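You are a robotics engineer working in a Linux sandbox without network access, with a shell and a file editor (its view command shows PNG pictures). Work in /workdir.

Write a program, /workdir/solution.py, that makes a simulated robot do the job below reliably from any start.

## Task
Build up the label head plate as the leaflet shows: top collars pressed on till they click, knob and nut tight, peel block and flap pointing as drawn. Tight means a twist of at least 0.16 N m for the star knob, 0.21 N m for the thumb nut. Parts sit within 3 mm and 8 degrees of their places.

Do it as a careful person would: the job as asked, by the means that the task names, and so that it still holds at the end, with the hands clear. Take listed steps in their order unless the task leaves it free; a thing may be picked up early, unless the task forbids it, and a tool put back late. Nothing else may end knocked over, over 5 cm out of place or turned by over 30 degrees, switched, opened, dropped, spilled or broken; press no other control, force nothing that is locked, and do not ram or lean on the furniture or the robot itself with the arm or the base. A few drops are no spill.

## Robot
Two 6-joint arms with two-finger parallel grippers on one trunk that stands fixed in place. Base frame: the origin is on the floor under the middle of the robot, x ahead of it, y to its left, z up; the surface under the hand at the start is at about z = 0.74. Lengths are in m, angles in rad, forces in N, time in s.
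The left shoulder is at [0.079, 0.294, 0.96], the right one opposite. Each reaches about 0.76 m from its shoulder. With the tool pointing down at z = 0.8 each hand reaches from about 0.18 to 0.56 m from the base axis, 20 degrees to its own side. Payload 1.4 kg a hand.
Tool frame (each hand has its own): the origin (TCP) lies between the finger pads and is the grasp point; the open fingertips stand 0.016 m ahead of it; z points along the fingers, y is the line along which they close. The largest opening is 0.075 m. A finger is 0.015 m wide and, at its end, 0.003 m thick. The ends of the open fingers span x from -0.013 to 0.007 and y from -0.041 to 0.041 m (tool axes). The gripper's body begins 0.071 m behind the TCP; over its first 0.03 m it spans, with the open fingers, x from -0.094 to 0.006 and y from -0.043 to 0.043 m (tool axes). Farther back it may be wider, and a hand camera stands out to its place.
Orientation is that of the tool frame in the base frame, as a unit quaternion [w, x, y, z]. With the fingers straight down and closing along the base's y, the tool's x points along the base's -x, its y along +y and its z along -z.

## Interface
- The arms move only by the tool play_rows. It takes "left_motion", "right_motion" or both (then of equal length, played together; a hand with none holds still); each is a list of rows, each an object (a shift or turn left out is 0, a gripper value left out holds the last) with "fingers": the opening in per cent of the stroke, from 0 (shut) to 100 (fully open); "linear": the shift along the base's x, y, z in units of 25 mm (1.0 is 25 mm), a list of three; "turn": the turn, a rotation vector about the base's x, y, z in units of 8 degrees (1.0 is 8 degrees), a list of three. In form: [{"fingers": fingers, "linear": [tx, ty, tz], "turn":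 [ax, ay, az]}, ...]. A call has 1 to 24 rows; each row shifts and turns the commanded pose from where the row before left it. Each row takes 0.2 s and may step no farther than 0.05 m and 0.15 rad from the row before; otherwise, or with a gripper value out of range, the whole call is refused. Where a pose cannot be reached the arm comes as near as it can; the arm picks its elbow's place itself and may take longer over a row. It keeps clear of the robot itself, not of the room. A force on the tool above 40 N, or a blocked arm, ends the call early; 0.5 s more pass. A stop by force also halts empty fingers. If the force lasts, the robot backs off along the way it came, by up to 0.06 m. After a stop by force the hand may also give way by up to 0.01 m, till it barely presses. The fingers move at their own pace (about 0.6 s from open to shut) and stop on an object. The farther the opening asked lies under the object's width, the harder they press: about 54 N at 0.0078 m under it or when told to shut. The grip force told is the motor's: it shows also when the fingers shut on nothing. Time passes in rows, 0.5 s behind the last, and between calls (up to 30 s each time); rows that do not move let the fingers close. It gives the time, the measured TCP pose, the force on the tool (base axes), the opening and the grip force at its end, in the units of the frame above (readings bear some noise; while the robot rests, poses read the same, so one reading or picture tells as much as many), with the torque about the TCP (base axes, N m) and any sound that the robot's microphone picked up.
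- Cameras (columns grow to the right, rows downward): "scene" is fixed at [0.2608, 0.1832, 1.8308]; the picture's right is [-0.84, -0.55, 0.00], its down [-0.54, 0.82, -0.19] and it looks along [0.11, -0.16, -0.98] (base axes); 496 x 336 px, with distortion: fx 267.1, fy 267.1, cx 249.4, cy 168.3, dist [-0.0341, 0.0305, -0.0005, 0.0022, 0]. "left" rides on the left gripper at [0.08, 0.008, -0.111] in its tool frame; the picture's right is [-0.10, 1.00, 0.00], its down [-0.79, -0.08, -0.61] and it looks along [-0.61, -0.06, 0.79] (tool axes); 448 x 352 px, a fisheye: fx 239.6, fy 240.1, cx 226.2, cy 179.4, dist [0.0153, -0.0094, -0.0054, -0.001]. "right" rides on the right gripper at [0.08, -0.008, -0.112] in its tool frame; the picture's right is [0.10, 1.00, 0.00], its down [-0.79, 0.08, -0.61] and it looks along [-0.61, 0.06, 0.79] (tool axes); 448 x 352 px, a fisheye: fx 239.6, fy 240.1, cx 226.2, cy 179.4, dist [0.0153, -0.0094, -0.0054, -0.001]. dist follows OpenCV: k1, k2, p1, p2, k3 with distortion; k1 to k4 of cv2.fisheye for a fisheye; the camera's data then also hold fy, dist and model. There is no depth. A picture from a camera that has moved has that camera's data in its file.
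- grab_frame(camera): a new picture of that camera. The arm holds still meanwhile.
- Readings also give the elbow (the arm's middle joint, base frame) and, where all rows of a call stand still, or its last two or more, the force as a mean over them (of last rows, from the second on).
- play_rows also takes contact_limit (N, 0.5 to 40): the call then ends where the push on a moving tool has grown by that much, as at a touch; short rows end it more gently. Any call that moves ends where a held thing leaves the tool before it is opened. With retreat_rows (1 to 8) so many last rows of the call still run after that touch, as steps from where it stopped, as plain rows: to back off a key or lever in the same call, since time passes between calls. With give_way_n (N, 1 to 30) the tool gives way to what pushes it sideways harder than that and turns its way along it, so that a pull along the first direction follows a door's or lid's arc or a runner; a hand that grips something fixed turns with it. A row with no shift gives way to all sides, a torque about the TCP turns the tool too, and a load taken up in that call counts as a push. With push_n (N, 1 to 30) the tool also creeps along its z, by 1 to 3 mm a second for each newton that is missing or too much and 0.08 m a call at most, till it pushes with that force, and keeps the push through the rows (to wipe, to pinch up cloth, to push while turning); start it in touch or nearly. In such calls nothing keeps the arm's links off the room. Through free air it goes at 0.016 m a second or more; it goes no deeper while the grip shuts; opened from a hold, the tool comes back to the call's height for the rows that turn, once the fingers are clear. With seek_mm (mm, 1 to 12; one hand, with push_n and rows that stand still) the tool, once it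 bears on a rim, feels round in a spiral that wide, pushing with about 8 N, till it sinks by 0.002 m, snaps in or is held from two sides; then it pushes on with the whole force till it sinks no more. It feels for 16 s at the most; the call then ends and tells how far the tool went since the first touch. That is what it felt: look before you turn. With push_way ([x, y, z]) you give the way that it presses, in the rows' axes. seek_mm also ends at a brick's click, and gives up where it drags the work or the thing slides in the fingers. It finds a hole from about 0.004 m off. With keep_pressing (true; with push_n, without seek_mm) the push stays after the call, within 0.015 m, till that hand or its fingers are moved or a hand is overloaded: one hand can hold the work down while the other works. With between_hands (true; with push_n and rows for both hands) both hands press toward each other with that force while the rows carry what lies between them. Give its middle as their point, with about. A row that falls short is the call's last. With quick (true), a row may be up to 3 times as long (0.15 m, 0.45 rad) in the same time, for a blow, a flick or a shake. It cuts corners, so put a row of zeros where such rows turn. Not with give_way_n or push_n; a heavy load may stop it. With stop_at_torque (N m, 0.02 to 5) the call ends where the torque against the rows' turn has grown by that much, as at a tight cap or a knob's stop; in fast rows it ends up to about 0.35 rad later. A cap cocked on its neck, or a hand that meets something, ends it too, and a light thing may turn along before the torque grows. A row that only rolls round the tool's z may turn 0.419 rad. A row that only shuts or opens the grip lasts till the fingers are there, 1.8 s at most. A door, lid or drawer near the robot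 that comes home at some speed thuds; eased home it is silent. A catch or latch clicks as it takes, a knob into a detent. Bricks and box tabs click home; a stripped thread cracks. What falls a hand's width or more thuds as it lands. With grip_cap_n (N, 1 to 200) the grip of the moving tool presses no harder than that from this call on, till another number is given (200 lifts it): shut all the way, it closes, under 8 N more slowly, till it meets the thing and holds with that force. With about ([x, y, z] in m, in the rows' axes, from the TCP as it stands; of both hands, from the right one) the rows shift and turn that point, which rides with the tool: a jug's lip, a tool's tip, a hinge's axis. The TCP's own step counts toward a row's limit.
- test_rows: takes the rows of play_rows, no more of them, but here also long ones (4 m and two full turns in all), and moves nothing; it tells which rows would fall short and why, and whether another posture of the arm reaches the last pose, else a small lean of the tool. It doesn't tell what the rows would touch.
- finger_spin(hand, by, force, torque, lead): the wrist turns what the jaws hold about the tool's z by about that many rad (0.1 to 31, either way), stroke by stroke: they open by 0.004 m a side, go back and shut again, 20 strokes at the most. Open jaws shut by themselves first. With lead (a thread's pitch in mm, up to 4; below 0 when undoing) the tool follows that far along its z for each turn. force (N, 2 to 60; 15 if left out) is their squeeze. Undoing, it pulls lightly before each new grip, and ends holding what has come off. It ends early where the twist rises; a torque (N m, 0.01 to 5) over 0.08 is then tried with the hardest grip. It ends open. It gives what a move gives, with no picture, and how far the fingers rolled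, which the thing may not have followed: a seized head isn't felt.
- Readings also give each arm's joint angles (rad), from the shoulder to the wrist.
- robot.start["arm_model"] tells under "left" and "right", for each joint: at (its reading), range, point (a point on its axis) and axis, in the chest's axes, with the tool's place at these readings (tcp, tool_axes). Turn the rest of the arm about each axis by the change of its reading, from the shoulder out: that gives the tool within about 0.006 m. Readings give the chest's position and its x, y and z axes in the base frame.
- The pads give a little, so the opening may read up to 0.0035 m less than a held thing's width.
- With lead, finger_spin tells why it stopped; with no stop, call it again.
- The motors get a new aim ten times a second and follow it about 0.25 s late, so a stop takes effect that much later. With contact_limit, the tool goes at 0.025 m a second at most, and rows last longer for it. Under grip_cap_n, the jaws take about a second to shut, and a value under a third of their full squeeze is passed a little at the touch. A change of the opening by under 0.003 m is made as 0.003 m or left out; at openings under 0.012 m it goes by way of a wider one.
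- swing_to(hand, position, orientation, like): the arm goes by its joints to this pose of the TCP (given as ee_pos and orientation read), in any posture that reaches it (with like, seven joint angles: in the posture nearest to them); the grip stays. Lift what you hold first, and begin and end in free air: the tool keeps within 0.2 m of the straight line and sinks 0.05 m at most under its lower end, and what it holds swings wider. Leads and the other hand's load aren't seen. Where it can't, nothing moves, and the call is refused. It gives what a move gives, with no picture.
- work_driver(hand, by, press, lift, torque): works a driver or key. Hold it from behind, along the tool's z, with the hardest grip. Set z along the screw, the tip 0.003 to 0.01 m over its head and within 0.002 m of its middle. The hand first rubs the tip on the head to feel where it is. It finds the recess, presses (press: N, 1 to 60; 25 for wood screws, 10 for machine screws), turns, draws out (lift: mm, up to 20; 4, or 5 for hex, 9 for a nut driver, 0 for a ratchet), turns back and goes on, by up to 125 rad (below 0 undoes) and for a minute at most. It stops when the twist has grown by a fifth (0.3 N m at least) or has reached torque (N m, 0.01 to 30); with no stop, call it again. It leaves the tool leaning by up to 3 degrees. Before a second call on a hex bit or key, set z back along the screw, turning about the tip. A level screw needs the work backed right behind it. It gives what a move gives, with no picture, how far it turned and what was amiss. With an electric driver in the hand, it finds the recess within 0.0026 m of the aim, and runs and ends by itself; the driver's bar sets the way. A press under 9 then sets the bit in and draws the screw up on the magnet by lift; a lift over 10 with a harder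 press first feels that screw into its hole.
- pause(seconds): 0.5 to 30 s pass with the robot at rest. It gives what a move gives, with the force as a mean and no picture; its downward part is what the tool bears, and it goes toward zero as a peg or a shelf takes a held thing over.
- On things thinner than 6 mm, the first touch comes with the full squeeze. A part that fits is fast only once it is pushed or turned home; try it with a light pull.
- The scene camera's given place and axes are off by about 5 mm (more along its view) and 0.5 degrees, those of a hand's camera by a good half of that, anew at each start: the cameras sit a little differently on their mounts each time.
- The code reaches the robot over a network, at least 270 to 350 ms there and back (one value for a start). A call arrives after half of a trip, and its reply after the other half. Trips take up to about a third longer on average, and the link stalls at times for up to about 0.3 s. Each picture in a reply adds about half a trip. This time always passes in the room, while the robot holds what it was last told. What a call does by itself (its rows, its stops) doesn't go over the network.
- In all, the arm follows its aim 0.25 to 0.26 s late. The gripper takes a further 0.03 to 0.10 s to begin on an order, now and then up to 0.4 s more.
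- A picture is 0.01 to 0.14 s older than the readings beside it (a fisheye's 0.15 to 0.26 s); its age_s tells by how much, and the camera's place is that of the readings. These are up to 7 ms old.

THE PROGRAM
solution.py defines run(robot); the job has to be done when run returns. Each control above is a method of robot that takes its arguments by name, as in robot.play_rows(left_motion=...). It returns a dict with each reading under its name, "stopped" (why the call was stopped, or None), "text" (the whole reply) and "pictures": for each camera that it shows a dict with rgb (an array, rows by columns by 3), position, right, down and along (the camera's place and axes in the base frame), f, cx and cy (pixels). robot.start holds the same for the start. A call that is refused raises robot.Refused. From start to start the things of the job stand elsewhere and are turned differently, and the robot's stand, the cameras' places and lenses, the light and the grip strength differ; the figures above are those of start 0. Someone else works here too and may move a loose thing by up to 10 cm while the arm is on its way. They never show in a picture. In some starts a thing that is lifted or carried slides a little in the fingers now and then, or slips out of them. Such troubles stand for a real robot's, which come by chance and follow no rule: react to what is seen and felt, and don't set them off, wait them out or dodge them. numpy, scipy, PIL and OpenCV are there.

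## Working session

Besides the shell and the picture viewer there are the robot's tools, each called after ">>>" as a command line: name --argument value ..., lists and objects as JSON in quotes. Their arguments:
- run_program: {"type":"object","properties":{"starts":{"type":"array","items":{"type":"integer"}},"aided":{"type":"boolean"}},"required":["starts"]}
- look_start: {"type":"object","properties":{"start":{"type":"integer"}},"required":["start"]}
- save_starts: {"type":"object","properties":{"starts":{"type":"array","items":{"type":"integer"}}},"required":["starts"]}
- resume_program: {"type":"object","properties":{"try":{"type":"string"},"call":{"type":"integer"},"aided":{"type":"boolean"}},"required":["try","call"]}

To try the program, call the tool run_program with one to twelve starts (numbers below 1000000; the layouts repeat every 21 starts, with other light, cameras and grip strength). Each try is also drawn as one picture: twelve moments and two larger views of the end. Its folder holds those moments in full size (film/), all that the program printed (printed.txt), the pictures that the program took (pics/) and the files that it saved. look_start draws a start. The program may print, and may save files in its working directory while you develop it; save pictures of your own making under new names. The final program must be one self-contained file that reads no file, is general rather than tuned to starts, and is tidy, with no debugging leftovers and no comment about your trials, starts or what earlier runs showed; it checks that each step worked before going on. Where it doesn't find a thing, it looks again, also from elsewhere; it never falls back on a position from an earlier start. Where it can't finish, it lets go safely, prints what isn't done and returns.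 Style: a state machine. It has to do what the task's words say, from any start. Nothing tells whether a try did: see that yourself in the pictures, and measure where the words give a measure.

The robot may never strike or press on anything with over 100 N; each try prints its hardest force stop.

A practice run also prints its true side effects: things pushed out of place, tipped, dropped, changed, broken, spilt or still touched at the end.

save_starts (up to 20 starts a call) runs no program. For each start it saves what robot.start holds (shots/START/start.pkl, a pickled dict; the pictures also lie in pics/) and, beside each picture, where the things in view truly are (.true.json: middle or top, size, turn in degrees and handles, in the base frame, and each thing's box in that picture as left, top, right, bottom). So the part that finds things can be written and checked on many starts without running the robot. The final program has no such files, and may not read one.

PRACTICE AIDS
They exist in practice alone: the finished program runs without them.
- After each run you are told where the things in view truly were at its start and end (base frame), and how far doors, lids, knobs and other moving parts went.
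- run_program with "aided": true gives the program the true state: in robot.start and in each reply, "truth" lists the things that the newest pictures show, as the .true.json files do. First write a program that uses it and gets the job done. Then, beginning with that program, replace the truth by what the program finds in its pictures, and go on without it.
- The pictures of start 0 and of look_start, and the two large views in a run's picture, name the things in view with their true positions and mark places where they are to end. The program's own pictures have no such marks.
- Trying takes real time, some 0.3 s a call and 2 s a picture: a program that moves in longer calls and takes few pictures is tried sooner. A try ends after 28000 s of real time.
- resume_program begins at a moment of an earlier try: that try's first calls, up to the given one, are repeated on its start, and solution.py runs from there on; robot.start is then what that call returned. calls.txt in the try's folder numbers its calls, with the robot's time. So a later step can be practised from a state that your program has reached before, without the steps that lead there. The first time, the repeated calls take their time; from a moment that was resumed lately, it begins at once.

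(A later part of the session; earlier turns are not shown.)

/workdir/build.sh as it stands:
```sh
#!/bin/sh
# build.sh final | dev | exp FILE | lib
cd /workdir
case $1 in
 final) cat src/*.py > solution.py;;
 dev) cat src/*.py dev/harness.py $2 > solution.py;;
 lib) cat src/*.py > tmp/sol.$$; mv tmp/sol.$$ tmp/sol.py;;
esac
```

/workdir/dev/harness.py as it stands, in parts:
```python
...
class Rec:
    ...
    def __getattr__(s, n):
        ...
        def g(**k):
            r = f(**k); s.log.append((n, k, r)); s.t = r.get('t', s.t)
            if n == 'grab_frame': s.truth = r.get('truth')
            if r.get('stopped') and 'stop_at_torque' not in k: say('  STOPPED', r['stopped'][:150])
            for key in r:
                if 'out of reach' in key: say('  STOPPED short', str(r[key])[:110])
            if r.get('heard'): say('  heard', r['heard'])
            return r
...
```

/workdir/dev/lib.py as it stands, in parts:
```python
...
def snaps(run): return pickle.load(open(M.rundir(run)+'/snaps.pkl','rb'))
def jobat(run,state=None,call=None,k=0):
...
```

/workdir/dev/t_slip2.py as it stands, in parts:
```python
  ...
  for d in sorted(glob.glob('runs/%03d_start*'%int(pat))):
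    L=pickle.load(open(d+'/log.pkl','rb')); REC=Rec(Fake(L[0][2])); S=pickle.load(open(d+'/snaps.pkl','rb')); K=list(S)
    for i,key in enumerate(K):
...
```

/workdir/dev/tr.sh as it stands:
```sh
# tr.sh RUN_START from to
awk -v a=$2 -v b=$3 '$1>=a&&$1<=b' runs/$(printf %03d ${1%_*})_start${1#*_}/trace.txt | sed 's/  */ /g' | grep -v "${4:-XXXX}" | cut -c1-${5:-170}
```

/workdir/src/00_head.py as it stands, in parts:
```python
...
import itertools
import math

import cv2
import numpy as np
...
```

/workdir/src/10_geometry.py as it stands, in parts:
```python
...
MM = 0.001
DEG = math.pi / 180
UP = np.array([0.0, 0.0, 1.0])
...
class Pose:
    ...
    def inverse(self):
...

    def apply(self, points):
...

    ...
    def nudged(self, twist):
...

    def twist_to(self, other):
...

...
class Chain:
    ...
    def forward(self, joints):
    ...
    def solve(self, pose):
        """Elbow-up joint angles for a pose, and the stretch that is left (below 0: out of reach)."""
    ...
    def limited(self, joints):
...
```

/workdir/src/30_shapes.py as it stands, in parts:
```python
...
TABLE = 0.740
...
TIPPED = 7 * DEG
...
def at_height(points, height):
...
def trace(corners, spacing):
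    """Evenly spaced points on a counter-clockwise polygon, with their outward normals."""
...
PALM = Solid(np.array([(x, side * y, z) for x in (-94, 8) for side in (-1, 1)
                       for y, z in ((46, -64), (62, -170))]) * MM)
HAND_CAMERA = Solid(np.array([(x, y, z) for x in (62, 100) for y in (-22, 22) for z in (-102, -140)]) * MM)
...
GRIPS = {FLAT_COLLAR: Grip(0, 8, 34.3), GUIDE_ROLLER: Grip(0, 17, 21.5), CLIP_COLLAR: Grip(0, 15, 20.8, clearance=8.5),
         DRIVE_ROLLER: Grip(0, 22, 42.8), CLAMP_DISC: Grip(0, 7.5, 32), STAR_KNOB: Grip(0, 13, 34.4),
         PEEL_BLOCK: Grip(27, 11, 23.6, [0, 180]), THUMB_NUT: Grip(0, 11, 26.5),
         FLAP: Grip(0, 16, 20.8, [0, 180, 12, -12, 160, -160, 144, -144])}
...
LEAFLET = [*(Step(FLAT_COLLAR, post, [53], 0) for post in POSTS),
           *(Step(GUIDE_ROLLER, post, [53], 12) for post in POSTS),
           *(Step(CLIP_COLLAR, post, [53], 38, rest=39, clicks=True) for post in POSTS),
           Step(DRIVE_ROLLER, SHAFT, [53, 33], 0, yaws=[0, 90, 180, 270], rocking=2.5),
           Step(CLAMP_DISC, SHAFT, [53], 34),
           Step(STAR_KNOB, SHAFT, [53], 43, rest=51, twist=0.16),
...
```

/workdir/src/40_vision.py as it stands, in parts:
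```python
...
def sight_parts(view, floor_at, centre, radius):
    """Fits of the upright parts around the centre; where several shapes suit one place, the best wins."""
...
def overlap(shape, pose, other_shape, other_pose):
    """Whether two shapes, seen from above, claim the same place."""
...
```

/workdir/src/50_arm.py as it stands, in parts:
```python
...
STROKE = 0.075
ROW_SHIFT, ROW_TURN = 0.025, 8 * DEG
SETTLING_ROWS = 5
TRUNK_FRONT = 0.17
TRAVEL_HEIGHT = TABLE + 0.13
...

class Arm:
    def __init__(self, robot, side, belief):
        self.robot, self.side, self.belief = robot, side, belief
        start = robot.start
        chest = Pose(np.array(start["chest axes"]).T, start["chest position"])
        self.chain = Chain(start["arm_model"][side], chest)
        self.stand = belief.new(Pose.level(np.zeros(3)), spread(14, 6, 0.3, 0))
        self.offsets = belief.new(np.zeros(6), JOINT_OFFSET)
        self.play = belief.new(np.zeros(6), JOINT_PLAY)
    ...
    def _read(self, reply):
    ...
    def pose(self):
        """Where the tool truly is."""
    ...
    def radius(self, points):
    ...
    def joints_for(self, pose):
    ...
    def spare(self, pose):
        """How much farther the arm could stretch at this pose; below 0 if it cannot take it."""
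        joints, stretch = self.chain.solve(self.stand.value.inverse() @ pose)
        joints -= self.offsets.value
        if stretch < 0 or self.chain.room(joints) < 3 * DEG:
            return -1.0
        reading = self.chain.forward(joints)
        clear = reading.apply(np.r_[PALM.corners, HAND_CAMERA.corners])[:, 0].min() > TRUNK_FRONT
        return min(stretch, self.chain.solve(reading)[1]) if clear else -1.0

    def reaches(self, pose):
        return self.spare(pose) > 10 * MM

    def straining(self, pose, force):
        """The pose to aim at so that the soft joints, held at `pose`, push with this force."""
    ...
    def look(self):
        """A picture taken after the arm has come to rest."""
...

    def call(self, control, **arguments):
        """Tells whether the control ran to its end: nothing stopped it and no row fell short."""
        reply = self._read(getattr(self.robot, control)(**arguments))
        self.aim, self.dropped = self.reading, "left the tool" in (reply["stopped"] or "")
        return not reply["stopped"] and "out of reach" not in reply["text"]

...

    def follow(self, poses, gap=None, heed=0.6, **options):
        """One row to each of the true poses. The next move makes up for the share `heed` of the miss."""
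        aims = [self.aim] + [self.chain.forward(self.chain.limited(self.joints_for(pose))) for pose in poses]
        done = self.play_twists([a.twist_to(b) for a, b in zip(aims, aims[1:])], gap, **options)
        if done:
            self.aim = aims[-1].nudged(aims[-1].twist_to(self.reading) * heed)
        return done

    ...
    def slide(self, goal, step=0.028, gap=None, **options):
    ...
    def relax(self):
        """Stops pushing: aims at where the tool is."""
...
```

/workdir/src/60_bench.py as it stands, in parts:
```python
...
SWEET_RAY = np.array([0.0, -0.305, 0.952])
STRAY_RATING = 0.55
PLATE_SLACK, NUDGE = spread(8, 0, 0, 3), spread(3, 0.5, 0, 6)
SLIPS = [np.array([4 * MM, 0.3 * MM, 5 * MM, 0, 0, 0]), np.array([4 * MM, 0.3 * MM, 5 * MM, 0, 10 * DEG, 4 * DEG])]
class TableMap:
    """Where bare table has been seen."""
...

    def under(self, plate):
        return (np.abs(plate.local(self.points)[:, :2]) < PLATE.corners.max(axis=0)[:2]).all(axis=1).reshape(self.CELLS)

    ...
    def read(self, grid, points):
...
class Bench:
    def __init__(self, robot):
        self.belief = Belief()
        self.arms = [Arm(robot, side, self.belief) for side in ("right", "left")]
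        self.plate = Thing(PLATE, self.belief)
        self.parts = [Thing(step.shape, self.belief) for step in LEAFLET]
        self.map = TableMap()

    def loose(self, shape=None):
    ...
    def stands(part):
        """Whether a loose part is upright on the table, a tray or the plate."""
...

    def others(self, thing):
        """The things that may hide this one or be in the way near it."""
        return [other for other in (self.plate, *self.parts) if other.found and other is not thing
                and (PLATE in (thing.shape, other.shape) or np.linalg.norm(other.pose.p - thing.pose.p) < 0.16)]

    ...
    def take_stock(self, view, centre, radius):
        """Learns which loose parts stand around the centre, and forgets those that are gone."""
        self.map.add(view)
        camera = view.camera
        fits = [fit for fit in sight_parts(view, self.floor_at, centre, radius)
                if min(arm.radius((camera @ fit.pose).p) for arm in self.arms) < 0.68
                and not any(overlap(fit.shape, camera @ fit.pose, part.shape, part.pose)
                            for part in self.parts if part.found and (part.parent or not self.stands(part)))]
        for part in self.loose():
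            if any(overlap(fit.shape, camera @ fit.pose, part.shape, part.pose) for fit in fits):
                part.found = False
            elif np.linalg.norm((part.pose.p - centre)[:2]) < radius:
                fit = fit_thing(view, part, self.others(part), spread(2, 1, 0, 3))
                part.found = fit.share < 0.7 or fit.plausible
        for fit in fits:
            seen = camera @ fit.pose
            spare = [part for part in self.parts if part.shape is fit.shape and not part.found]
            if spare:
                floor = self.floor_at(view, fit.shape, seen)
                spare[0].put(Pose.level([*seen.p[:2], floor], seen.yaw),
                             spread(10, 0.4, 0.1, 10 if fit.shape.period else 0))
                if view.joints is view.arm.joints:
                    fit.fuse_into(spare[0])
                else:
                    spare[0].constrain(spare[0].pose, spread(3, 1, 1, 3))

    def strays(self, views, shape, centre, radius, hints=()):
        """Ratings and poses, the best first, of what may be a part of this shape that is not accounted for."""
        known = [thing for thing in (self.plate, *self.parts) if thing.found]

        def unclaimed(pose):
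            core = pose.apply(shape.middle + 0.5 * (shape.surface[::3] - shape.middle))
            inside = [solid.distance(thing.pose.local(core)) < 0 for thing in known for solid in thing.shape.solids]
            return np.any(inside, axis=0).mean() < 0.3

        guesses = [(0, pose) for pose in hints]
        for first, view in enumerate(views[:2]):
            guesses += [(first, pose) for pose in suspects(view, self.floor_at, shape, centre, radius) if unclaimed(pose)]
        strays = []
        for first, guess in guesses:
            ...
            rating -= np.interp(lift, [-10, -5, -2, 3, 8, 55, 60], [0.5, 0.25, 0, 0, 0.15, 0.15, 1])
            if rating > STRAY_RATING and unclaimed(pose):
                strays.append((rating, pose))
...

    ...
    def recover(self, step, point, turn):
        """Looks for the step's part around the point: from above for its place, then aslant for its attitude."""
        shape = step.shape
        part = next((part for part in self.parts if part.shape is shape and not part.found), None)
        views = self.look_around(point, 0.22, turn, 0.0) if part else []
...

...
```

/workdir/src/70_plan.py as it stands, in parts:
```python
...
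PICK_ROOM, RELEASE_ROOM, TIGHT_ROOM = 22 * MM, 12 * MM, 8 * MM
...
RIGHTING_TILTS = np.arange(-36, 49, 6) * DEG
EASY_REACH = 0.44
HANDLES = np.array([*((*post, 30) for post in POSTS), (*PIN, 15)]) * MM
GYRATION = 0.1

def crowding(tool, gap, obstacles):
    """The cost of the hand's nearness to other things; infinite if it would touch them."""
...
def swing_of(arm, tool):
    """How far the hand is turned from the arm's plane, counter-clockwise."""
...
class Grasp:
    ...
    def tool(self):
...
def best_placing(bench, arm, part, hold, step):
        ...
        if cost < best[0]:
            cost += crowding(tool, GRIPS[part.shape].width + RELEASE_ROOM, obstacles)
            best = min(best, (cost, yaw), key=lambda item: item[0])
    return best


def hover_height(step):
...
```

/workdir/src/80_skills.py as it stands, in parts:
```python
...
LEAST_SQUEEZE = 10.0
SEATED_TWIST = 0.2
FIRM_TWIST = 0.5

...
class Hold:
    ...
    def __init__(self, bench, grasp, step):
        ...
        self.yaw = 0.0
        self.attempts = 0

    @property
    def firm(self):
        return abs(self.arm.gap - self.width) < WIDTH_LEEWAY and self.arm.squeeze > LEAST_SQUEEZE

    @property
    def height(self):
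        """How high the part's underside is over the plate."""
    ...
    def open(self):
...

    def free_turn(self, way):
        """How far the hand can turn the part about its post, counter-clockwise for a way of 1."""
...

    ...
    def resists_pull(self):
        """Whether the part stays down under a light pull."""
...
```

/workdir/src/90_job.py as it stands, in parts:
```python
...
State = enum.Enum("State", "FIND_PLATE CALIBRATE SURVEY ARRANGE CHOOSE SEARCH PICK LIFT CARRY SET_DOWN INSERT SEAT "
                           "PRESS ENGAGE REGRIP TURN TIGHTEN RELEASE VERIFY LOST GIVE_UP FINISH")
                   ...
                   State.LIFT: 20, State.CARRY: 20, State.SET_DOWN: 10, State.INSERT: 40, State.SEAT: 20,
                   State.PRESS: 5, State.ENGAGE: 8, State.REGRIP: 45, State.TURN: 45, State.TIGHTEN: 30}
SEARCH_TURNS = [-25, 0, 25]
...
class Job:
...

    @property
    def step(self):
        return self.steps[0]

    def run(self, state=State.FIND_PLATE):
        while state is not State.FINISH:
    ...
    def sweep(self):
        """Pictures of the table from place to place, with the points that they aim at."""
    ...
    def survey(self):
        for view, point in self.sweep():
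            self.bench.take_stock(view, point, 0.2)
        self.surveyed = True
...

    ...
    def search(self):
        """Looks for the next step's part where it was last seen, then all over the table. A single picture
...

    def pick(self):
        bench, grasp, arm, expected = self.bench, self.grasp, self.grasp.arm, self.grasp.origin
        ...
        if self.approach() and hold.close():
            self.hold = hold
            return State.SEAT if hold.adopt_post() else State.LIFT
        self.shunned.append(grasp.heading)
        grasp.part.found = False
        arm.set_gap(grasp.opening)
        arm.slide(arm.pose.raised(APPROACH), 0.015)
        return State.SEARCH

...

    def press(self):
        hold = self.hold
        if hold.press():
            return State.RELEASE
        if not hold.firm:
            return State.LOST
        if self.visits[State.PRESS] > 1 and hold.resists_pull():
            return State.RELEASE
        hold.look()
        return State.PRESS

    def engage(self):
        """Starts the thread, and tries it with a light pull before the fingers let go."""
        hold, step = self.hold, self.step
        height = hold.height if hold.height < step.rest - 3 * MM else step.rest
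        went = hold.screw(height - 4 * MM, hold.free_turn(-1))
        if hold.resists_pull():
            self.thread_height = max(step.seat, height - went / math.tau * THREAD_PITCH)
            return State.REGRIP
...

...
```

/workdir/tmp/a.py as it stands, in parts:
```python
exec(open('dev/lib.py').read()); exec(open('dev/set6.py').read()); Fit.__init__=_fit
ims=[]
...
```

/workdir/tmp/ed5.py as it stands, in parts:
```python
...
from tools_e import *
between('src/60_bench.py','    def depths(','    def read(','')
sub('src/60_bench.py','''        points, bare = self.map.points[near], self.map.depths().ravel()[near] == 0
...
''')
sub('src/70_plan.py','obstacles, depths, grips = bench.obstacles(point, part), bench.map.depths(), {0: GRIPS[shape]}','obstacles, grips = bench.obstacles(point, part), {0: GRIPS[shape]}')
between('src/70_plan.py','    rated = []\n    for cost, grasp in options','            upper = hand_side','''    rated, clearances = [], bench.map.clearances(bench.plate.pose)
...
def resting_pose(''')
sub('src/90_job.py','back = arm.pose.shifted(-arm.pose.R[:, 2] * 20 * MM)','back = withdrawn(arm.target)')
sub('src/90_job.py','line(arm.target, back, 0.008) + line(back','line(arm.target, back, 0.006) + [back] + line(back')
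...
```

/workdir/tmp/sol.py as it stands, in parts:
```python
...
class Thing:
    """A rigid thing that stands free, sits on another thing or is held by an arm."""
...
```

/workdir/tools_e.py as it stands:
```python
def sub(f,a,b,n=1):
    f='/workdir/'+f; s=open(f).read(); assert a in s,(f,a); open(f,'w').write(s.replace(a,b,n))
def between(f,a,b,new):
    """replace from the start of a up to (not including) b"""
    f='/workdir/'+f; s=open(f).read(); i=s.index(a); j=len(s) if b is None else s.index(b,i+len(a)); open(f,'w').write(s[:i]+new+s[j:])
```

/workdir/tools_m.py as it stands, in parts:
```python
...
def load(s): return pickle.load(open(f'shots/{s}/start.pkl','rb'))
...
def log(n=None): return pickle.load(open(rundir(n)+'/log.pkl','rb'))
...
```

```bash
cd /workdir && grep -n "\.call(\|play_twists\|\.sounds\|\.dropped" src/*.py dev/harness.py dev/e_rec.py; cat > tmp/q.py <<'E'
exec(open('dev/lib.py').read())
import collections
C=collections.Counter()
for d in sorted(glob.glob('runs/03[3-6]_start*')):
    L=pickle.load(open(d+'/log.pkl','rb'))
    for n,k,r in L:
        if r.get('heard'): C[(n,r['heard'])]+=1
        if 'out of reach' in r.get('text',''):
            i=r['text'].index('out of reach'); print(d[5:], repr(r['text'][max(0,i-30):i+190]))
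print(C)
job=jobat('36_32','PRESS'); h=job.hold; arm=h.arm
t=h.tool(h.step.seat)
for f in (0,8,16,21,26,30,34):
    s=arm.straining(t,-UP*f); j,_=arm.chain.solve(arm.stand.value.inverse()@s); j-=arm.offsets.value; rd=arm.chain.forward(j)
    print(f, arm.spare(s), s.p*1e3, rd.apply(np.r_[PALM.corners,HAND_CAMERA.corners])[:,0].min(), j/DEG)
print(job.grasp.tilt/DEG, swing_of(arm,t)/DEG)
b=job.bench; print('edge', .05+.005*np.argmax(b.map.bare.sum(axis=1)>50))
E
python tmp/q.py; sh dev/tr.sh 36_32 415 440; grep -n "PICK peel\|odd" runs/036_start32/trace.txt | head -20
```

```text
src/50_arm.py:43:        self.calibrated = self.parked = self.dropped = False
src/50_arm.py:44:        self.sounds = []
src/50_arm.py:57:        self.sounds.append(reply.get("heard", ""))
src/50_arm.py:125:        self.aim, self.dropped = self.reading, "left the tool" in (reply["stopped"] or "")
src/50_arm.py:128:    def play_twists(self, twists, gap=None, **options):
src/50_arm.py:136:        return all(self.call("play_rows", **{self.side + "_motion": rows[first:first + 24]}, **options)
src/50_arm.py:142:        done = self.play_twists([a.twist_to(b) for a, b in zip(aims, aims[1:])], gap, **options)
src/50_arm.py:173:            if self.follow(way + [goal] * SETTLING_ROWS, gap) or self.dropped:
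src/80_skills.py:143:        arm, tool, heard = self.arm, self.tool(self.step.seat), len(self.arm.sounds)
src/80_skills.py:145:            if not arm.slide(arm.straining(tool, -UP * force), 0.012, heed=0.0) or "snap" in arm.sounds[heard:]:
src/80_skills.py:148:        return "snap" in arm.sounds[heard:]
033_start6 ", -0.2821, 1.0441]\nright hand out of reach, approached as far as the arm can: row 15 (row 15: the arm can't take that pose from this posture; short by 0.007 m and 0.052 rad)\nright joints allow a turn about the tool's z o"
035_start10 "044, 0.301, 1.2221]\nleft hand out of reach, approached as far as the arm can: row 18 (row 18: the arm would meet the robot's body; short by 0.005 m and 0.122 rad)\nright_ee_pos: [0.1745, -0.5397, 0.9491]\nright_orientation"
035_start9 "811, 0.056, 1.0371]\nleft hand out of reach, approached as far as the arm can: row 6 (row 6: the arm can't take that pose from this posture; short by 0.008 m and 0.017 rad)\nright_ee_pos: [0.1779, -0.5568, 0.9483]\nright_or"
036_start31 "9, -0.4419, 1.043]\nright hand out of reach, approached as far as the arm can: row 22 (row 22: joint 4 at its end (1 is at the shoulder); short by 0.011 m and 0.017 rad)\nright joints allow a turn about the tool's z of: [1"
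036_start32 "123, 0.2218, 1.212]\nleft hand out of reach, approached as far as the arm can: row 4 (row 4: the arm would meet the robot's body; short by 0.005 m and 0.017 rad)\nright_ee_pos: [0.1768, -0.5497, 0.9532]\nright_orientation: "
036_start32 "123, 0.2218, 1.212]\nleft hand out of reach, approached as far as the arm can: row 1 (row 1: the arm would meet the robot's body; short by 0.003 m and 0.017 rad)\nright_ee_pos: [0.1768, -0.5498, 0.9532]\nright_orientation: "
Counter({('play_rows', 'snap'): 36, ('play_rows', 'thud'): 3, ('pause', 'thud, thud'): 1})
0 0.18010282301221858 [386.3   46.75 816.98] 0.24723462995583406 [ 37.64  26.63 112.53  14.71  91.74   4.44]
8 0.1855359794675605 [361.94  65.43 791.17] 0.2318350866610872 [ 37.64  28.9  114.11  18.03  91.81   4.41]
16 0.19103185655394223 [336.12  85.15 769.48] 0.21682277908175257 [ 37.64  31.17 115.69  21.34  91.87   4.39]
21 0.1944981617197522 [319.43  97.87 758.07] 0.20774341829849774 [ 37.64  32.59 116.68  23.41  91.92   4.38]
26 0.1979882951363896 [302.44 110.79 748.34] 0.19896329160446263 [ 37.64  34.02 117.67  25.49  91.96   4.36]
30 0.20079738224910798 [288.69 121.23 741.76] 0.19218916435658479 [ 37.64  35.15 118.46  27.14  91.99   4.35]
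34 0.203621416862743 [274.86 131.72 736.26] 0.18421059945441845 [ 37.64  36.29 119.25  28.8   92.02   4.34]
28.0 0.5226638307381241
edge 0.22500000000000003
 416 859 see l plate T n103(121) q0.88 s1.4 err[ 3.2 -1.2 0. ] yaw0.0 lean0/0 | clip- T n92 q0.72 s0.9 c0.4/n92 q0.65 s0.8 c0.5 err[ 3.2 -1.6 1.1] yaw-0.0 lean0/0
 416 859 INSERT clip-on collar 1 
 419 863 see l plate F n105(125) q0.81 s0.5/n105(125) q0.81 s0.4 err[ 3.2 -1.2 0. ] yaw0.0 lean0/0 | clip- T n91 q0.69 s0.5 c0.4/n91 q0.65 s0.8 c0.4 err[ 2.5 -1.5 0.1] ya
 422 867 see l plate T n112(124) q0.88 s1.3 err[ 3.2 -1.2 0. ] yaw0.0 lean0/0 | clip- T n92 q0.70 s0.4 c0.4/n92 q0.65 s1.1 c0.4 err[ 3.2 -1.5 0.8] yaw-0.0 lean0/0
 422 867 hover at[-0.4 0.3 58.3] lean0.2 yaw-0.2 gap20.3 F[-0.3 0.6 1.6] M0.01
 424 877 wriggle at[-0.8 -0.5 40.5] lean0.3 yaw0.2 gap20.3 F[-0.5 0. 1.9] M-0.06
 424 877 SEAT clip-on collar 1 
 424 877 PRESS clip-on collar 1 
 426 881 STOPPED short row 4 (row 4: the arm would meet the robot's body; short by 0.005 m and 0.017 rad)
 426 881 press 0.0 at[-2.8 -1.9 38.6] lean0.7 yaw0.2 gap20.3 F[-1.8 1.5 14.2] M-0.01
 428 881 see l plate F n123(139) q0.83 s4.0/n122(137) q0.84 s3.2 err[ 3.2 -1.2 0. ] yaw0.0 lean0/0 | clip- T n92 q0.72 s0.6 c0.4/n92 q0.70 s0.3 c0.4 err[ 1.4 1.4 -1.3] ya
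 428 881 PRESS clip-on collar 2 
 429 884 STOPPED short row 1 (row 1: the arm would meet the robot's body; short by 0.003 m and 0.017 rad)
 429 884 press 0.0 at[-2.6 -1.5 38.6] lean0.6 yaw0.1 gap20.3 F[ 0.2 0.8 15.7] M-0.04
 431 889 resists_pull 1.0 at[-3.1 -0.9 38.9] lean0.7 yaw0.2 gap20.3 F[ 0.3 -0.3 15.6] M0.00
 431 889 RELEASE clip-on collar 1 
 432 891 heard snap
 433 894 VERIFY clip-on collar 1 
 435 894 see l plate T n104(125) q0.93 s1.8 err[ 3.2 -1.2 0. ] yaw-0.0 lean0/0
 435 894 sits True n110 q0.74 s0.6 c0.6 share 0.89 z1.7 err[ 2.9 -1.8 -0.6] yaw-0.0 lean0/0
 435 894 CHOOSE clip-on collar 1 
 435 894 PICK clip-on collar 1 left tilt33 swing-45 [578.4 75.6 744. ]
 439 902 see l plate F n41(109) q0.63 s1.1 err[ 3.2 -1.2 0. ] yaw-0.0 lean0/0
 439 902 stock clar drer clsc stob peck thut flap
23:  53  131     odd peel block [ 212.6 -312.4  740. ] err[-300.8   85.5   -4. ] yaw173.5 lean0/0
26:  56  138     odd peel block [ 212.9 -312.7  740. ] err[-300.4   85.2   -4. ] yaw173.5 lean0/0
29:  59  146     odd peel block [ 213.  -312.4  740. ] err[-300.4   85.5   -4. ] yaw173.5 lean0/0
32:  62  154     odd peel block [ 213.1 -312.4  740. ] err[-300.2   85.5   -4. ] yaw173.5 lean0/0
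308: 474  976     odd peel block [ 214.9 -315.6  740. ] err[-298.4   82.3   -4. ] yaw173.7 lean0/0
447: 720 1659 PICK peel block 1 left tilt12 swing-26 [ 274.  -183.4  782.5]
463: 759 1795 PICK peel block 2 left tilt12 swing-25 [ 258.  -177.   770.9]
479: 800 1936 PICK peel block 3 left tilt6 swing-26 [ 254.4 -172.3  778.6]
524: 905 2376 PICK peel block 4 left tilt12 swing-26 [ 255.  -172.4  779.9]
562: 989 2757 PICK peel block 5 left tilt12 swing-26 [ 254.  -172.6  778.9]
606:1084 3180 PICK peel block 6 right tilt0 swing112 [ 517.1 -399.6  744. ]
```

```bash
cd /workdir && cat > tmp/q.py <<'E'
exec(open('dev/lib.py').read())
for d in sorted(glob.glob('runs/03[46]_start*')):
  run='%d_%s'%(int(d[5:8]),d[14:])
  for key in snaps(run):
    if key[1]!='PRESS': continue
    job=jobat(run,'PRESS',key[0]); h=job.hold; arm=h.arm
    t=h.tool(h.step.seat); out=[]
    for f in (0,8,16,26,34):
        s=arm.straining(t,-UP*f); j,_=arm.chain.solve(arm.stand.value.inverse()@s); j-=arm.offsets.value; rd=arm.chain.forward(j)
        out.append('%4.0f/%3.0f'%(arm.spare(s)*1e3, 1e3*rd.apply(np.r_[PALM.corners,HAND_CAMERA.corners])[:,0].min()))
    print(run,key[0],arm.side[0],t.p*1e3,*out,'tilt %.0f swing %.0f'%(job.grasp.tilt/DEG, swing_of(arm,t)/DEG))
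E
python tmp/q.py
```

```text
34_23 299 l [417.11  33.51 818.23]  100/299  104/291  107/283  113/272  117/260 tilt 16 swing 0
34_23 326 l [323.14  11.97 819.81]  154/226  158/219  163/212  168/203  173/194 tilt 16 swing -4
34_23 353 l [397.49 -59.79 818.96]   53/289   56/282   60/276   64/265   67/255 tilt 16 swing 3
34_24 385 l [347.5   55.42 819.01]  223/219  228/204  234/189  241/171 -1000/157 tilt 28 swing -0
34_24 421 l [281.6  -13.34 816.59]  235/179  241/171 -1000/161 -1000/145 -1000/133 tilt 33 swing -8
34_24 456 l [384.37 -35.67 818.25]  111/263  115/252  120/241  125/228  130/217 tilt 22 swing 4
34_26 329 l [410.53 121.68 815.63]  116/296  119/292  123/287  127/278  131/271 tilt 8 swing -1
34_26 361 l [321.94  83.19 818.32]  200/201  204/194  209/187  215/178 -1000/168 tilt 16 swing 2
34_26 393 l [408.27  26.3  817.3 ]  126/281  130/270  135/259  141/245  145/231 tilt 22 swing -1
34_39 433 l [426.41   3.89 817.9 ]   77/304   81/297   85/289   89/278   93/267 tilt 16 swing 2
34_39 463 l [331.41 -12.83 816.52]  134/222  138/215  143/208  148/200  152/192 tilt 16 swing 3
34_39 495 l [403.25 -88.92 817.23]   32/302   34/297   37/290   40/280   43/270 tilt 16 swing -4
36_27 318 l [414.23 121.53 817.56]  174/274  179/261  184/249  191/233  196/220 tilt 22 swing 4
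36_27 348 l [321.53  91.9  816.36]  260/190  266/176 -1000/161 -1000/145 -1000/132 tilt 28 swing 0
36_27 380 l [404.85  26.61 816.75]  180/274  186/255  192/237  199/215  205/198 tilt 33 swing -3
36_27 388 l [404.95  26.54 816.7 ]  180/274  186/255  192/237  199/215  205/198 tilt 33 swing -3
36_28 434 l [399.53   5.98 817.97]   69/293   72/290   75/286   79/279   82/273 tilt 8 swing 3
36_28 465 l [313.52 -37.66 818.2 ]  154/214  159/205  164/196  170/185  175/175 tilt 22 swing -3
36_28 497 l [404.81 -88.97 819.38]   61/290   64/280   68/270   73/256   76/245 tilt 22 swing 1
36_30 450 l [374.55 133.4  817.78]  212/239  217/227  222/214  229/198  234/187 tilt 22 swing 0
36_30 479 l [298.65  74.58 818.77]  237/174 -1000/163 -1000/153 -1000/140 -1000/131 tilt 22 swing 5
36_30 509 l [396.86  40.62 818.2 ]  171/271  176/255  181/240  188/221  194/206 tilt 28 swing -5
36_31 337 l [322.59  54.72 817.82]  160/210  164/206  167/203  172/198  176/193 tilt 8 swing -0
36_31 368 l [277.61 -30.71 818.49]  157/170 -1000/165 -1000/159 -1000/152 -1000/146 tilt 16 swing 1
36_31 397 l [380.7  -21.59 819.91]  128/252  132/241  137/231  143/218  148/207 tilt 22 swing -1
36_32 391 l [386.31  46.77 816.98]  180/247  186/232  191/217  198/199  204/184 tilt 28 swing 1
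36_32 424 l [299.32   5.75 815.96]  236/171 -1000/156 -1000/142 -1000/125 -1000/113 tilt 33 swing 3
36_32 428 l [299.36   5.69 815.95]  236/171 -1000/156 -1000/142 -1000/125 -1000/113 tilt 33 swing 3
36_32 461 l [384.94 -45.11 814.32]  141/257  147/240  152/224  159/206  165/190 tilt 33 swing -2
36_34 511 l [398.01 120.4  817.35]  161/275  166/266  170/257  176/246  180/236 tilt 16 swing -1
36_34 545 l [320.01  66.71 818.68]  217/208  223/197  228/186  234/173 -1000/164 tilt 22 swing -3
36_34 580 l [418.58  25.48 817.15]   62/313   65/310   68/305   72/299   75/292 tilt 8 swing 2
36_35 459 l [403.52 -28.02 816.18]   41/309   43/307   46/303   49/297   51/290 tilt 8 swing -1
36_35 490 l [312.92 -61.15 818.63]   42/243   44/244   46/243   49/241   51/238 tilt 0 swing -1
36_35 526 r [ 393.39 -125.8   817.86]  164/273  169/264  173/254  179/243  184/233 tilt 16 swing 5
36_75 347 l [297.93 -56.09 815.89]   53/220   55/220   57/219   60/218   63/215 tilt 0 swing 1
36_75 377 l [ 281.58 -148.1   818.76]   47/201   50/199   53/195   57/189   60/183 tilt 16 swing -2
36_75 407 l [ 375.69 -105.1   817.04]   60/268   63/259   67/250   71/238   75/228 tilt 22 swing -1
```

```bash
cd /workdir && cat > tmp/ed.py <<'E'
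from tools_e import *
sub('src/00_head.py','import math\n','import math\nimport re\n')
f='src/50_arm.py'
between(f,'    def call(self, control','    def follow(self','''    def play_rows(self, twists, gap, options):
        """Plays one call and keeps track of the aim; tells whether nothing stopped it and no row fell short."""
        rows = [{"linear": (twist[:3] / ROW_SHIFT).tolist(), "turn": (twist[3:] / ROW_TURN).tolist()}
                for twist in twists]
        if gap is not None:
            rows[0]["fingers"] = float(np.clip(100 * gap / STROKE, 0, 100))
        reply = self.robot.play_rows(**{self.side + "_motion": rows}, **options)
        self._read(reply)
        short = re.search(r"out of reach.*?row (\\d+).*?short by ([\\d.]+) m", reply["text"])
        if short:
            *twists, last = twists[:int(short[1])]
            twists.append(last * max(0.0, 1 - float(short[2]) / (np.linalg.norm(last[:3]) + 1e-9)))
        for twist in twists:
            self.aim = self.aim.nudged(twist)
        if reply["stopped"]:
            self.aim = self.reading
        self.dropped = "left the tool" in (reply["stopped"] or "")
        return not reply["stopped"] and "out of reach" not in reply["text"]

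''')
between(f,'        done = self.play_twists','    @property\n    def target','''        twists = []
        for twist in (a.twist_to(b) for a, b in zip(aims, aims[1:])):
            count = 1 + int(max(np.linalg.norm(twist[:3]) / 0.048, np.linalg.norm(twist[3:]) / 0.145))
            twists += [twist / count] * count
        done = all(self.play_rows(twists[first:first + CALL_ROWS], gap, options)
                   for first in range(0, len(twists), CALL_ROWS))
        if done:
            self.aim = aims[-1].nudged(aims[-1].twist_to(self.reading) * heed)
        return done

''')
sub(f,'SETTLING_ROWS = 5\n','CALL_ROWS, SETTLING_ROWS = 24, 5\n')
sub(f,'''        self.sounds.append(reply.get("heard", ""))
        return reply
''','''        self.clicks += "snap" in (reply.get("heard") or "")
''')
sub(f,'        self.sounds = []\n','        self.clicks = 0\n')
sub(f,'''        reading = self.chain.forward(joints)
        clear = reading.apply(np.r_[PALM.corners, HAND_CAMERA.corners])[:, 0].min() > TRUNK_FRONT
        return min(stretch, self.chain.solve(reading)[1]) if clear else -1.0
''','''        reading = self.chain.forward(joints)
        return min(stretch, self.chain.solve(reading)[1]) if trunk_room(reading) > 0 else -1.0

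    def reading_for(self, pose):
        return self.chain.forward(self.chain.limited(self.joints_for(pose)))
''')
sub(f,'''class Arm:''','''def trunk_room(reading):
    return reading.apply(np.r_[PALM.corners, HAND_CAMERA.corners])[:, 0].min() - TRUNK_FRONT


class Arm:''')
sub(f,"[self.chain.forward(self.chain.limited(self.joints_for(pose))) for pose in poses]","[self.reading_for(pose) for pose in poses]")

f='src/70_plan.py'
sub(f,'''            cost += crowding(tool, GRIPS[part.shape].width + RELEASE_ROOM, obstacles)
''','''            cost += crowding(tool, GRIPS[part.shape].width + RELEASE_ROOM, obstacles)
            if step.clicks:
                cost += max(0.0, -trunk_room(arm.reading_for(arm.straining(tool, -UP * CLICK_FORCE))) / (3 * MM) - 10)
''')
sub(f,'EASY_REACH = 0.44\n','EASY_REACH = 0.44\nCLICK_FORCE = 26.0\n')

f='src/80_skills.py'
between(f,'    def press(self):','    def free_turn','''    def press(self):
        """Pushes the part down ever harder, until it clicks; tells whether nothing cut the push short."""
        arm, tool = self.arm, self.tool(self.step.seat)
        done = all(self.clicked or arm.slide(arm.straining(tool, -UP * force), 0.012, heed=0.0)
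                   for force in PRESS_FORCES)
        arm.relax()
        return done

''')
sub(f,'''        self.attempts = 0

''','''        self.attempts = 0
        self.earlier_clicks = self.arm.clicks

    @property
    def clicked(self):
        return self.arm.clicks > self.earlier_clicks

''')
sub(f,'SEATED_TWIST = 0.2\n','PRESS_FORCES = [8, 16, 21, 26, 30, 34]\nSEATED_TWIST = 0.2\n')

f='src/90_job.py'
between(f,'    def press(self):','    def engage','''    def press(self):
        """Presses a collar on. One that neither clicks nor holds is pressed again, then taken in another way."""
        hold = self.hold
        pressed = hold.press()
        if hold.clicked:
            return State.RELEASE
        if not hold.firm:
            return State.LOST
        if pressed and self.visits[State.PRESS] % 2:
            hold.look()
            return State.PRESS
        if pressed and hold.resists_pull():
            return State.RELEASE
        hold.arm.slide(hold.tool(hover_height(self.step)), 0.008)
        self.shunned.append(self.grasp.heading)
        return State.SET_DOWN

''')
sub(f,'State.PRESS: 5,','State.PRESS: 8,')
between(f,'        for view, point in self.sweep():\n            for _, pose in bench.strays','    def pick','''        leads = []
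        for view, point in self.sweep():
            leads += bench.strays([view], shape, point, 0.2)[:1]
            if leads and leads[-1][0] > CLEAR_RATING:
                bench.recover(self.step, leads.pop()[1].p, turn)
            if len(bench.loose(shape)) <= known and (shape.reversible or searches > 1):
                bench.take_stock(view, point, 0.2)
            if len(bench.loose(shape)) > known:
                return State.CHOOSE
        if not any(bench.recover(self.step, pose.p, turn) for _, pose in sorted(leads, key=lambda lead: -lead[0])[:5]):
            bench.blanks.clear()
        return State.CHOOSE

''')
sub(f,'''        self.shunned.append(grasp.heading)
        grasp.part.found = False
''','''        self.shunned.append(grasp.heading)
        bench.blanks.append(grasp.part.pose.apply(grasp.part.shape.middle))
        grasp.part.found = False
''')
sub(f,'''            self.hold = hold
            return State.SEAT''','''            self.hold, bench.blanks = hold, []
            return State.SEAT''')
f='src/60_bench.py'
sub(f,'STRAY_RATING = 0.55\n','STRAY_RATING, CLEAR_RATING = 0.55, 0.85\n')
sub(f,'''        self.parts = [Thing(step.shape, self.belief) for step in LEAFLET]
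        self.map = TableMap()
''','''        self.parts = [Thing(shape, self.belief) for shape in [*(step.shape for step in LEAFLET), *GRIPS]]
        self.map = TableMap()
        self.blanks = []
''')
sub(f,'''    def others(self, thing):''','''    def blanks_near(self, point):
        """How often the fingers have sought a part near this point in vain."""
        return sum(np.linalg.norm((point - blank)[:2]) < 35 * MM for blank in self.blanks)

    def within_bounds(self, point):
        return point[0] > self.map.near_edge + 15 * MM and min(arm.radius(point) for arm in self.arms) < 0.7

    def others(self, thing):''')
sub(f,'''    def under(self, plate):''','''    @property
    def near_edge(self):
        return self.CORNER[0] + self.PITCH * np.argmax(self.bare.sum(axis=1) > 50)

    def under(self, plate):''')
between(f,'        fits = [fit for fit in sight_parts','        for part in self.loose():','''        fits = [fit for fit in sight_parts(view, self.floor_at, centre, radius)
                for middle in [(camera @ fit.pose).apply(fit.shape.middle)]
                if self.within_bounds(middle) and not self.blanks_near(middle)
                and not any(overlap(fit.shape, camera @ fit.pose, part.shape, part.pose)
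                            for part in self.parts if part.found and (part.parent or not self.stands(part)))]
''')
sub(f,'''            if rating > STRAY_RATING and unclaimed(pose):''','''            rating -= 0.15 * self.blanks_near(pose.apply(shape.middle))
            if rating > STRAY_RATING and unclaimed(pose) and self.within_bounds(pose.apply(shape.middle)):''')
sub(f,'''        shape = step.shape
        part = next((part''','''        shape, point = step.shape, at_height(point[None], TABLE)[0]
        part = next((part''')
E
python tmp/ed.py && grep -n "last_seen" src/90_job.py; cat dev/replay.py; cat dev/sum.py
```

```text
30:        self.last_seen = None
119:        if self.last_seen is not None and bench.recover(self.step, self.last_seen, turn):
136:        self.last_seen = expected.apply(grasp.grip.point) * [1, 1, 0] + UP * TABLE
140:            bench.take_stock(bench.observe(arm), self.last_seen, 0.13)
206:        part.found, self.hold, self.last_seen = not hold.tipped, None, at_height(pose.p[None], TABLE)[0]
333:            self.shunned, self.last_seen = [], None
335:        part.found, part.parent, self.last_seen = False, None, place
341:        self.last_seen = arm.pose.p * [1, 1, 0] + UP * TABLE
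class Replay:
    def __init__(s,n,skip=(),sig=(1.5,1,.1,3)):
        s.L=M.log(n); st=s.L[0][2]; s.B=B=Belief(); s.arms={h:Arm(Fake(st),h,B) for h in('left','right')}; s.things=[]
        for t in st['truth']:
            if t['name'] in SH:
                sh=SH[t['name']]; th=Thing(sh,B); th.put(tpose(t),spread(1,.5,.1,.5) if sh is PLATE else spread(*sig)); s.things.append(th)
        s.plate=s.of(PLATE)[0]; s.skip=skip; s.i=0; s.views={}; s.fits={}
    def of(s,sh): return [t for t in s.things if t.shape is sh]
    def near(s,th): return [o for o in s.things if o is not th and (th is s.plate or o is s.plate or np.linalg.norm(o.pose.p-th.pose.p)<.15)]
    def until(s,end,say=False):
        while s.i<end:
            s.i+=1; n,k,r=s.L[s.i]
            if n!='grab_frame':
                for a in s.arms.values():
                    if a.side+'_orientation' in r: a._read(r)
                continue
            if s.i+1<len(s.L) and s.L[s.i+1][0]=='grab_frame' and s.L[s.i+1][1]==k: continue
            a=s.arms[k['camera']]; v=setview(a,r); o=[]
            for th in s.things:
                if th.shape in s.skip or not v.framed(v.project(a.camera.local(th.pose.p))) and th is not s.plate: continue
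                f=fit_thing(v,th,s.near(th)); ok=f.quality>(.8 if th is s.plate else .55)
                if ok: f.fuse_into(th)
                s.fits[s.i,th.shape.name]=f
                o.append('%s n%d q%.2f'%(th.shape.name[:5],f.count,f.quality))
            s.views[s.i]=(v,a.camera)
            if say: print(s.i,*o)
    def rect(s,i,pose,w,res):
        v,cam=s.views[i]; g=(np.arange(int(w/res))-int(w/res)//2)*res; X,Y=np.meshgrid(g,-g)
        px=v.project(cam.local(pose.apply(np.stack([X,Y,0*X],-1)))).astype(np.float32)
        return np.clip(cv2.remap(v.image,px,None,cv2.INTER_CUBIC),0,255).astype(np.uint8)
# sum.py RUN... : one line per step: states visited
import sys,re,glob
for pat in sys.argv[1:]:
  for d in sorted(glob.glob('runs/%03d_start%s'%(int(pat.split('_')[0]),pat.split('_')[1] if '_' in pat else '*'))):
    out=[];cur=[];name=None
    for l in open(d+'/trace.txt'):
        m=re.match(r'\s*(\d+)\s+(\d+) ([A-Z_]+) ([a-z -]*?) ?(\d+)',l)
        if 'STOPPED' in l: cur.append('!%s:%s'%(l.split()[0],'left' if 'left the tool' in l else l.split('STOPPED')[1].strip()[:60]))
        elif 'heard' in l and 'snap' not in l: cur.append('(%s)'%l.split('heard')[1].strip())
        elif 'sits False' in l: cur.append('nosit')
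        elif m:
            s=m.group(3)
            if s=='CHOOSE' and m.group(5)=='1' or s=='FINISH': out.append((name,cur)); cur=[]; name=m.group(4)[:5]+'@'+m.group(1)
            cur.append(s)
    out.append((name,cur)); res=[]
    for name,cur in out:
        c={}
        for s in cur: c[s]=c.get(s,0)+1
        odd=['%s%s'%(s.lower(),n if n>1 else '') for s,n in c.items() if (n>1 and s not in('CHOOSE','REGRIP')) or s not in 'FINISH CHOOSE PICK CARRY INSERT SEAT PRESS ENGAGE REGRIP TURN TIGHTEN RELEASE VERIFY CALIBRATE SURVEY'.split()]
        if odd: res.append('%s[%s]'%(name or '',' '.join(odd)))
    print(d[5:],' '.join(res))
```

```bash
cd /workdir && cat > tmp/ed.py <<'E'
from tools_e import *
f='src/90_job.py'
sub(f,"expected.apply(grasp.grip.point) * [1, 1, 0] + UP * TABLE","expected.apply(grasp.grip.point)")
sub(f,"not hold.tipped, None, at_height(pose.p[None], TABLE)[0]","not hold.tipped, None, pose.p")
sub(f,"arm.pose.p * [1, 1, 0] + UP * TABLE","arm.pose.p")
E
python tmp/ed.py; cat > tmp/q.py <<'E'
exec(open('dev/lib.py').read())
import re
for d in sorted(glob.glob('runs/035_start*')+glob.glob('runs/033_start*')+glob.glob('runs/036_start*')):
  run='%d_%s'%(int(d[5:8]),d[14:]); T=open(d+'/trace.txt').read().split('\n')
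  for key in snaps(run):
    if key[1]!='PICK': continue
    try: job=jobat(run,'PICK',key[0])
    except Exception as e: continue
    g=job.grasp
    if g.origin.lean>TIPPED:
        l=next((l for l in T if ' close ' in l and int(l[:4])>=key[0]),'')
        print(run,key[0],g.part.shape.name,'lean %.0f width %.1f'%(g.origin.lean/DEG,g.grip.width*1e3),l[9:40])
E
python tmp/q.py
```

```text
35_10 282 clip-on collar lean 119 width 31.8    close True gap19.8 [ 6.1  0.
35_10 524 flap lean 89 width 50.1    close True gap25.7 [3.1 0.  
35_10 567 flap lean 89 width 24.8    close True gap25.5 [-1.  -0.
35_10 606 flap lean 89 width 24.9    close True gap25.5 [-0.8  0.
35_10 644 flap lean 89 width 24.8    close True gap25.5 [-0.4 -0.
35_10 689 flap lean 89 width 24.7    close True gap25.5 [0.4 0.  
35_10 754 peel block lean 87 width 17.7    close True gap27.5 [-0.1 -0.
35_10 791 peel block lean 84 width 19.0    close False gap0.0 
35_10 835 peel block lean 71 width 23.5    close False gap0.0 
35_10 866 peel block lean 73 width 23.0    close False gap0.0 
35_10 899 peel block lean 80 width 20.4    close False gap0.0 
35_2 204 guide roller lean 89 width 21.6    close True gap21.8 [-0.3 -0.
35_2 301 clip-on collar lean 180 width 34.6    close True gap34.7 [ 1.2 -0.
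35_2 346 clip-on collar lean 180 width 34.7    close True gap33.7 [-1.4 -0.
35_2 393 clip-on collar lean 179 width 34.7    close True gap34.0 [ 0.4 -0.
35_2 435 clip-on collar lean 180 width 34.7    close True gap34.0 [-1.   0.
35_2 477 clip-on collar lean 119 width 34.6    close True gap34.0 [-0.3  0.
35_2 723 star knob lean 90 width 34.0    close True gap35.6 [ 0.5 -0.
35_2 762 star knob lean 180 width 34.9    close True gap35.3 [ 3.2 -0.
35_2 804 star knob lean 180 width 34.7    close True gap35.6 [ 4.2  0.
35_2 885 thumb nut lean 47 width 27.4    close False gap0.0 
35_2 918 thumb nut lean 28 width 27.7    close True gap27.4 [ 1.2 -0.
35_2 1113 peel block lean 180 width 23.0    close True gap23.8 [ 0.8 -0.
35_2 1154 peel block lean 180 width 23.0    close True gap23.8 [-1.5  0.
35_2 1193 peel block lean 180 width 23.0    close True gap23.8 [-1.2  0.
35_2 1231 peel block lean 180 width 23.0    close True gap23.8 [-1.  -0.
35_2 1272 peel block lean 180 width 23.0    close True gap23.8 [-0.1  0.
35_2 1348 drive roller lean 90 width 49.9    close True gap44.2 [ 0.3 -0.
35_5 329 star knob lean 89 width 34.1    close True gap35.6 [-0.1  0.
35_5 429 thumb nut lean 49 width 25.9    close True gap26.4 [0.6 0.  
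35_5 469 thumb nut lean 48 width 25.9    close True gap26.0 [0.7 0.  
35_5 539 thumb nut lean 180 width 25.9    close True gap26.8 [ 3.6  0.
35_5 579 thumb nut lean 89 width 26.0    close True gap26.8 [-1.6 -0.
35_5 795 drive roller lean 89 width 42.8    close True gap42.6 [-0.1 -0.
35_5 836 drive roller lean 30 width 42.8    close True gap42.8 [-0.7 -0.
35_9 269 guide roller lean 90 width 21.6    close True gap21.7 [-0.1 -0.
35_9 363 clip-on collar lean 22 width 34.3    close True gap34.2 [ 0.8  0.
35_9 400 clip-on collar lean 180 width 34.7    close True gap34.5 [-0.2 -0.
35_9 436 clip-on collar lean 131 width 34.7    close True gap34.5 [-0.9  0.
35_9 477 clip-on collar lean 180 width 34.6    close True gap34.8 [7.  0.  
35_9 512 clip-on collar lean 179 width 34.7    close True gap34.2 [6.2 0.  
35_9 566 star knob lean 32 width 34.6    close True gap35.4 [ 0.5 -0.
35_9 783 peel block lean 92 width 17.2    close True gap17.7 [ 0.2 -0.
35_9 907 drive roller lean 89 width 42.6    close True gap42.6 [ 0.5 -0.
35_9 1057 flat collar lean 90 width 34.8    close True gap33.6 [ 3.1 -0.
35_9 1165 clamp disc lean 89 width 29.1    close True gap8.7 [-0.   0. 
36_32 720 peel block lean 106 width 22.7    close False gap0.0 
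36_32 759 peel block lean 83 width 19.5    close False gap0.0 
36_32 800 peel block lean 82 width 19.8    close False gap0.0 
36_32 905 peel block lean 78 width 21.3    close False gap0.0 
36_32 989 peel block lean 82 width 19.9    close False gap0.0 
36_34 862 thumb nut lean 180 width 26.0    close True gap25.9 [ 7.7  0.
```

```bash
cd /workdir && ./build.sh dev dev/e_rec.py && python -c "import ast;ast.parse(open('solution.py').read())"
```

```text
(no output)
```

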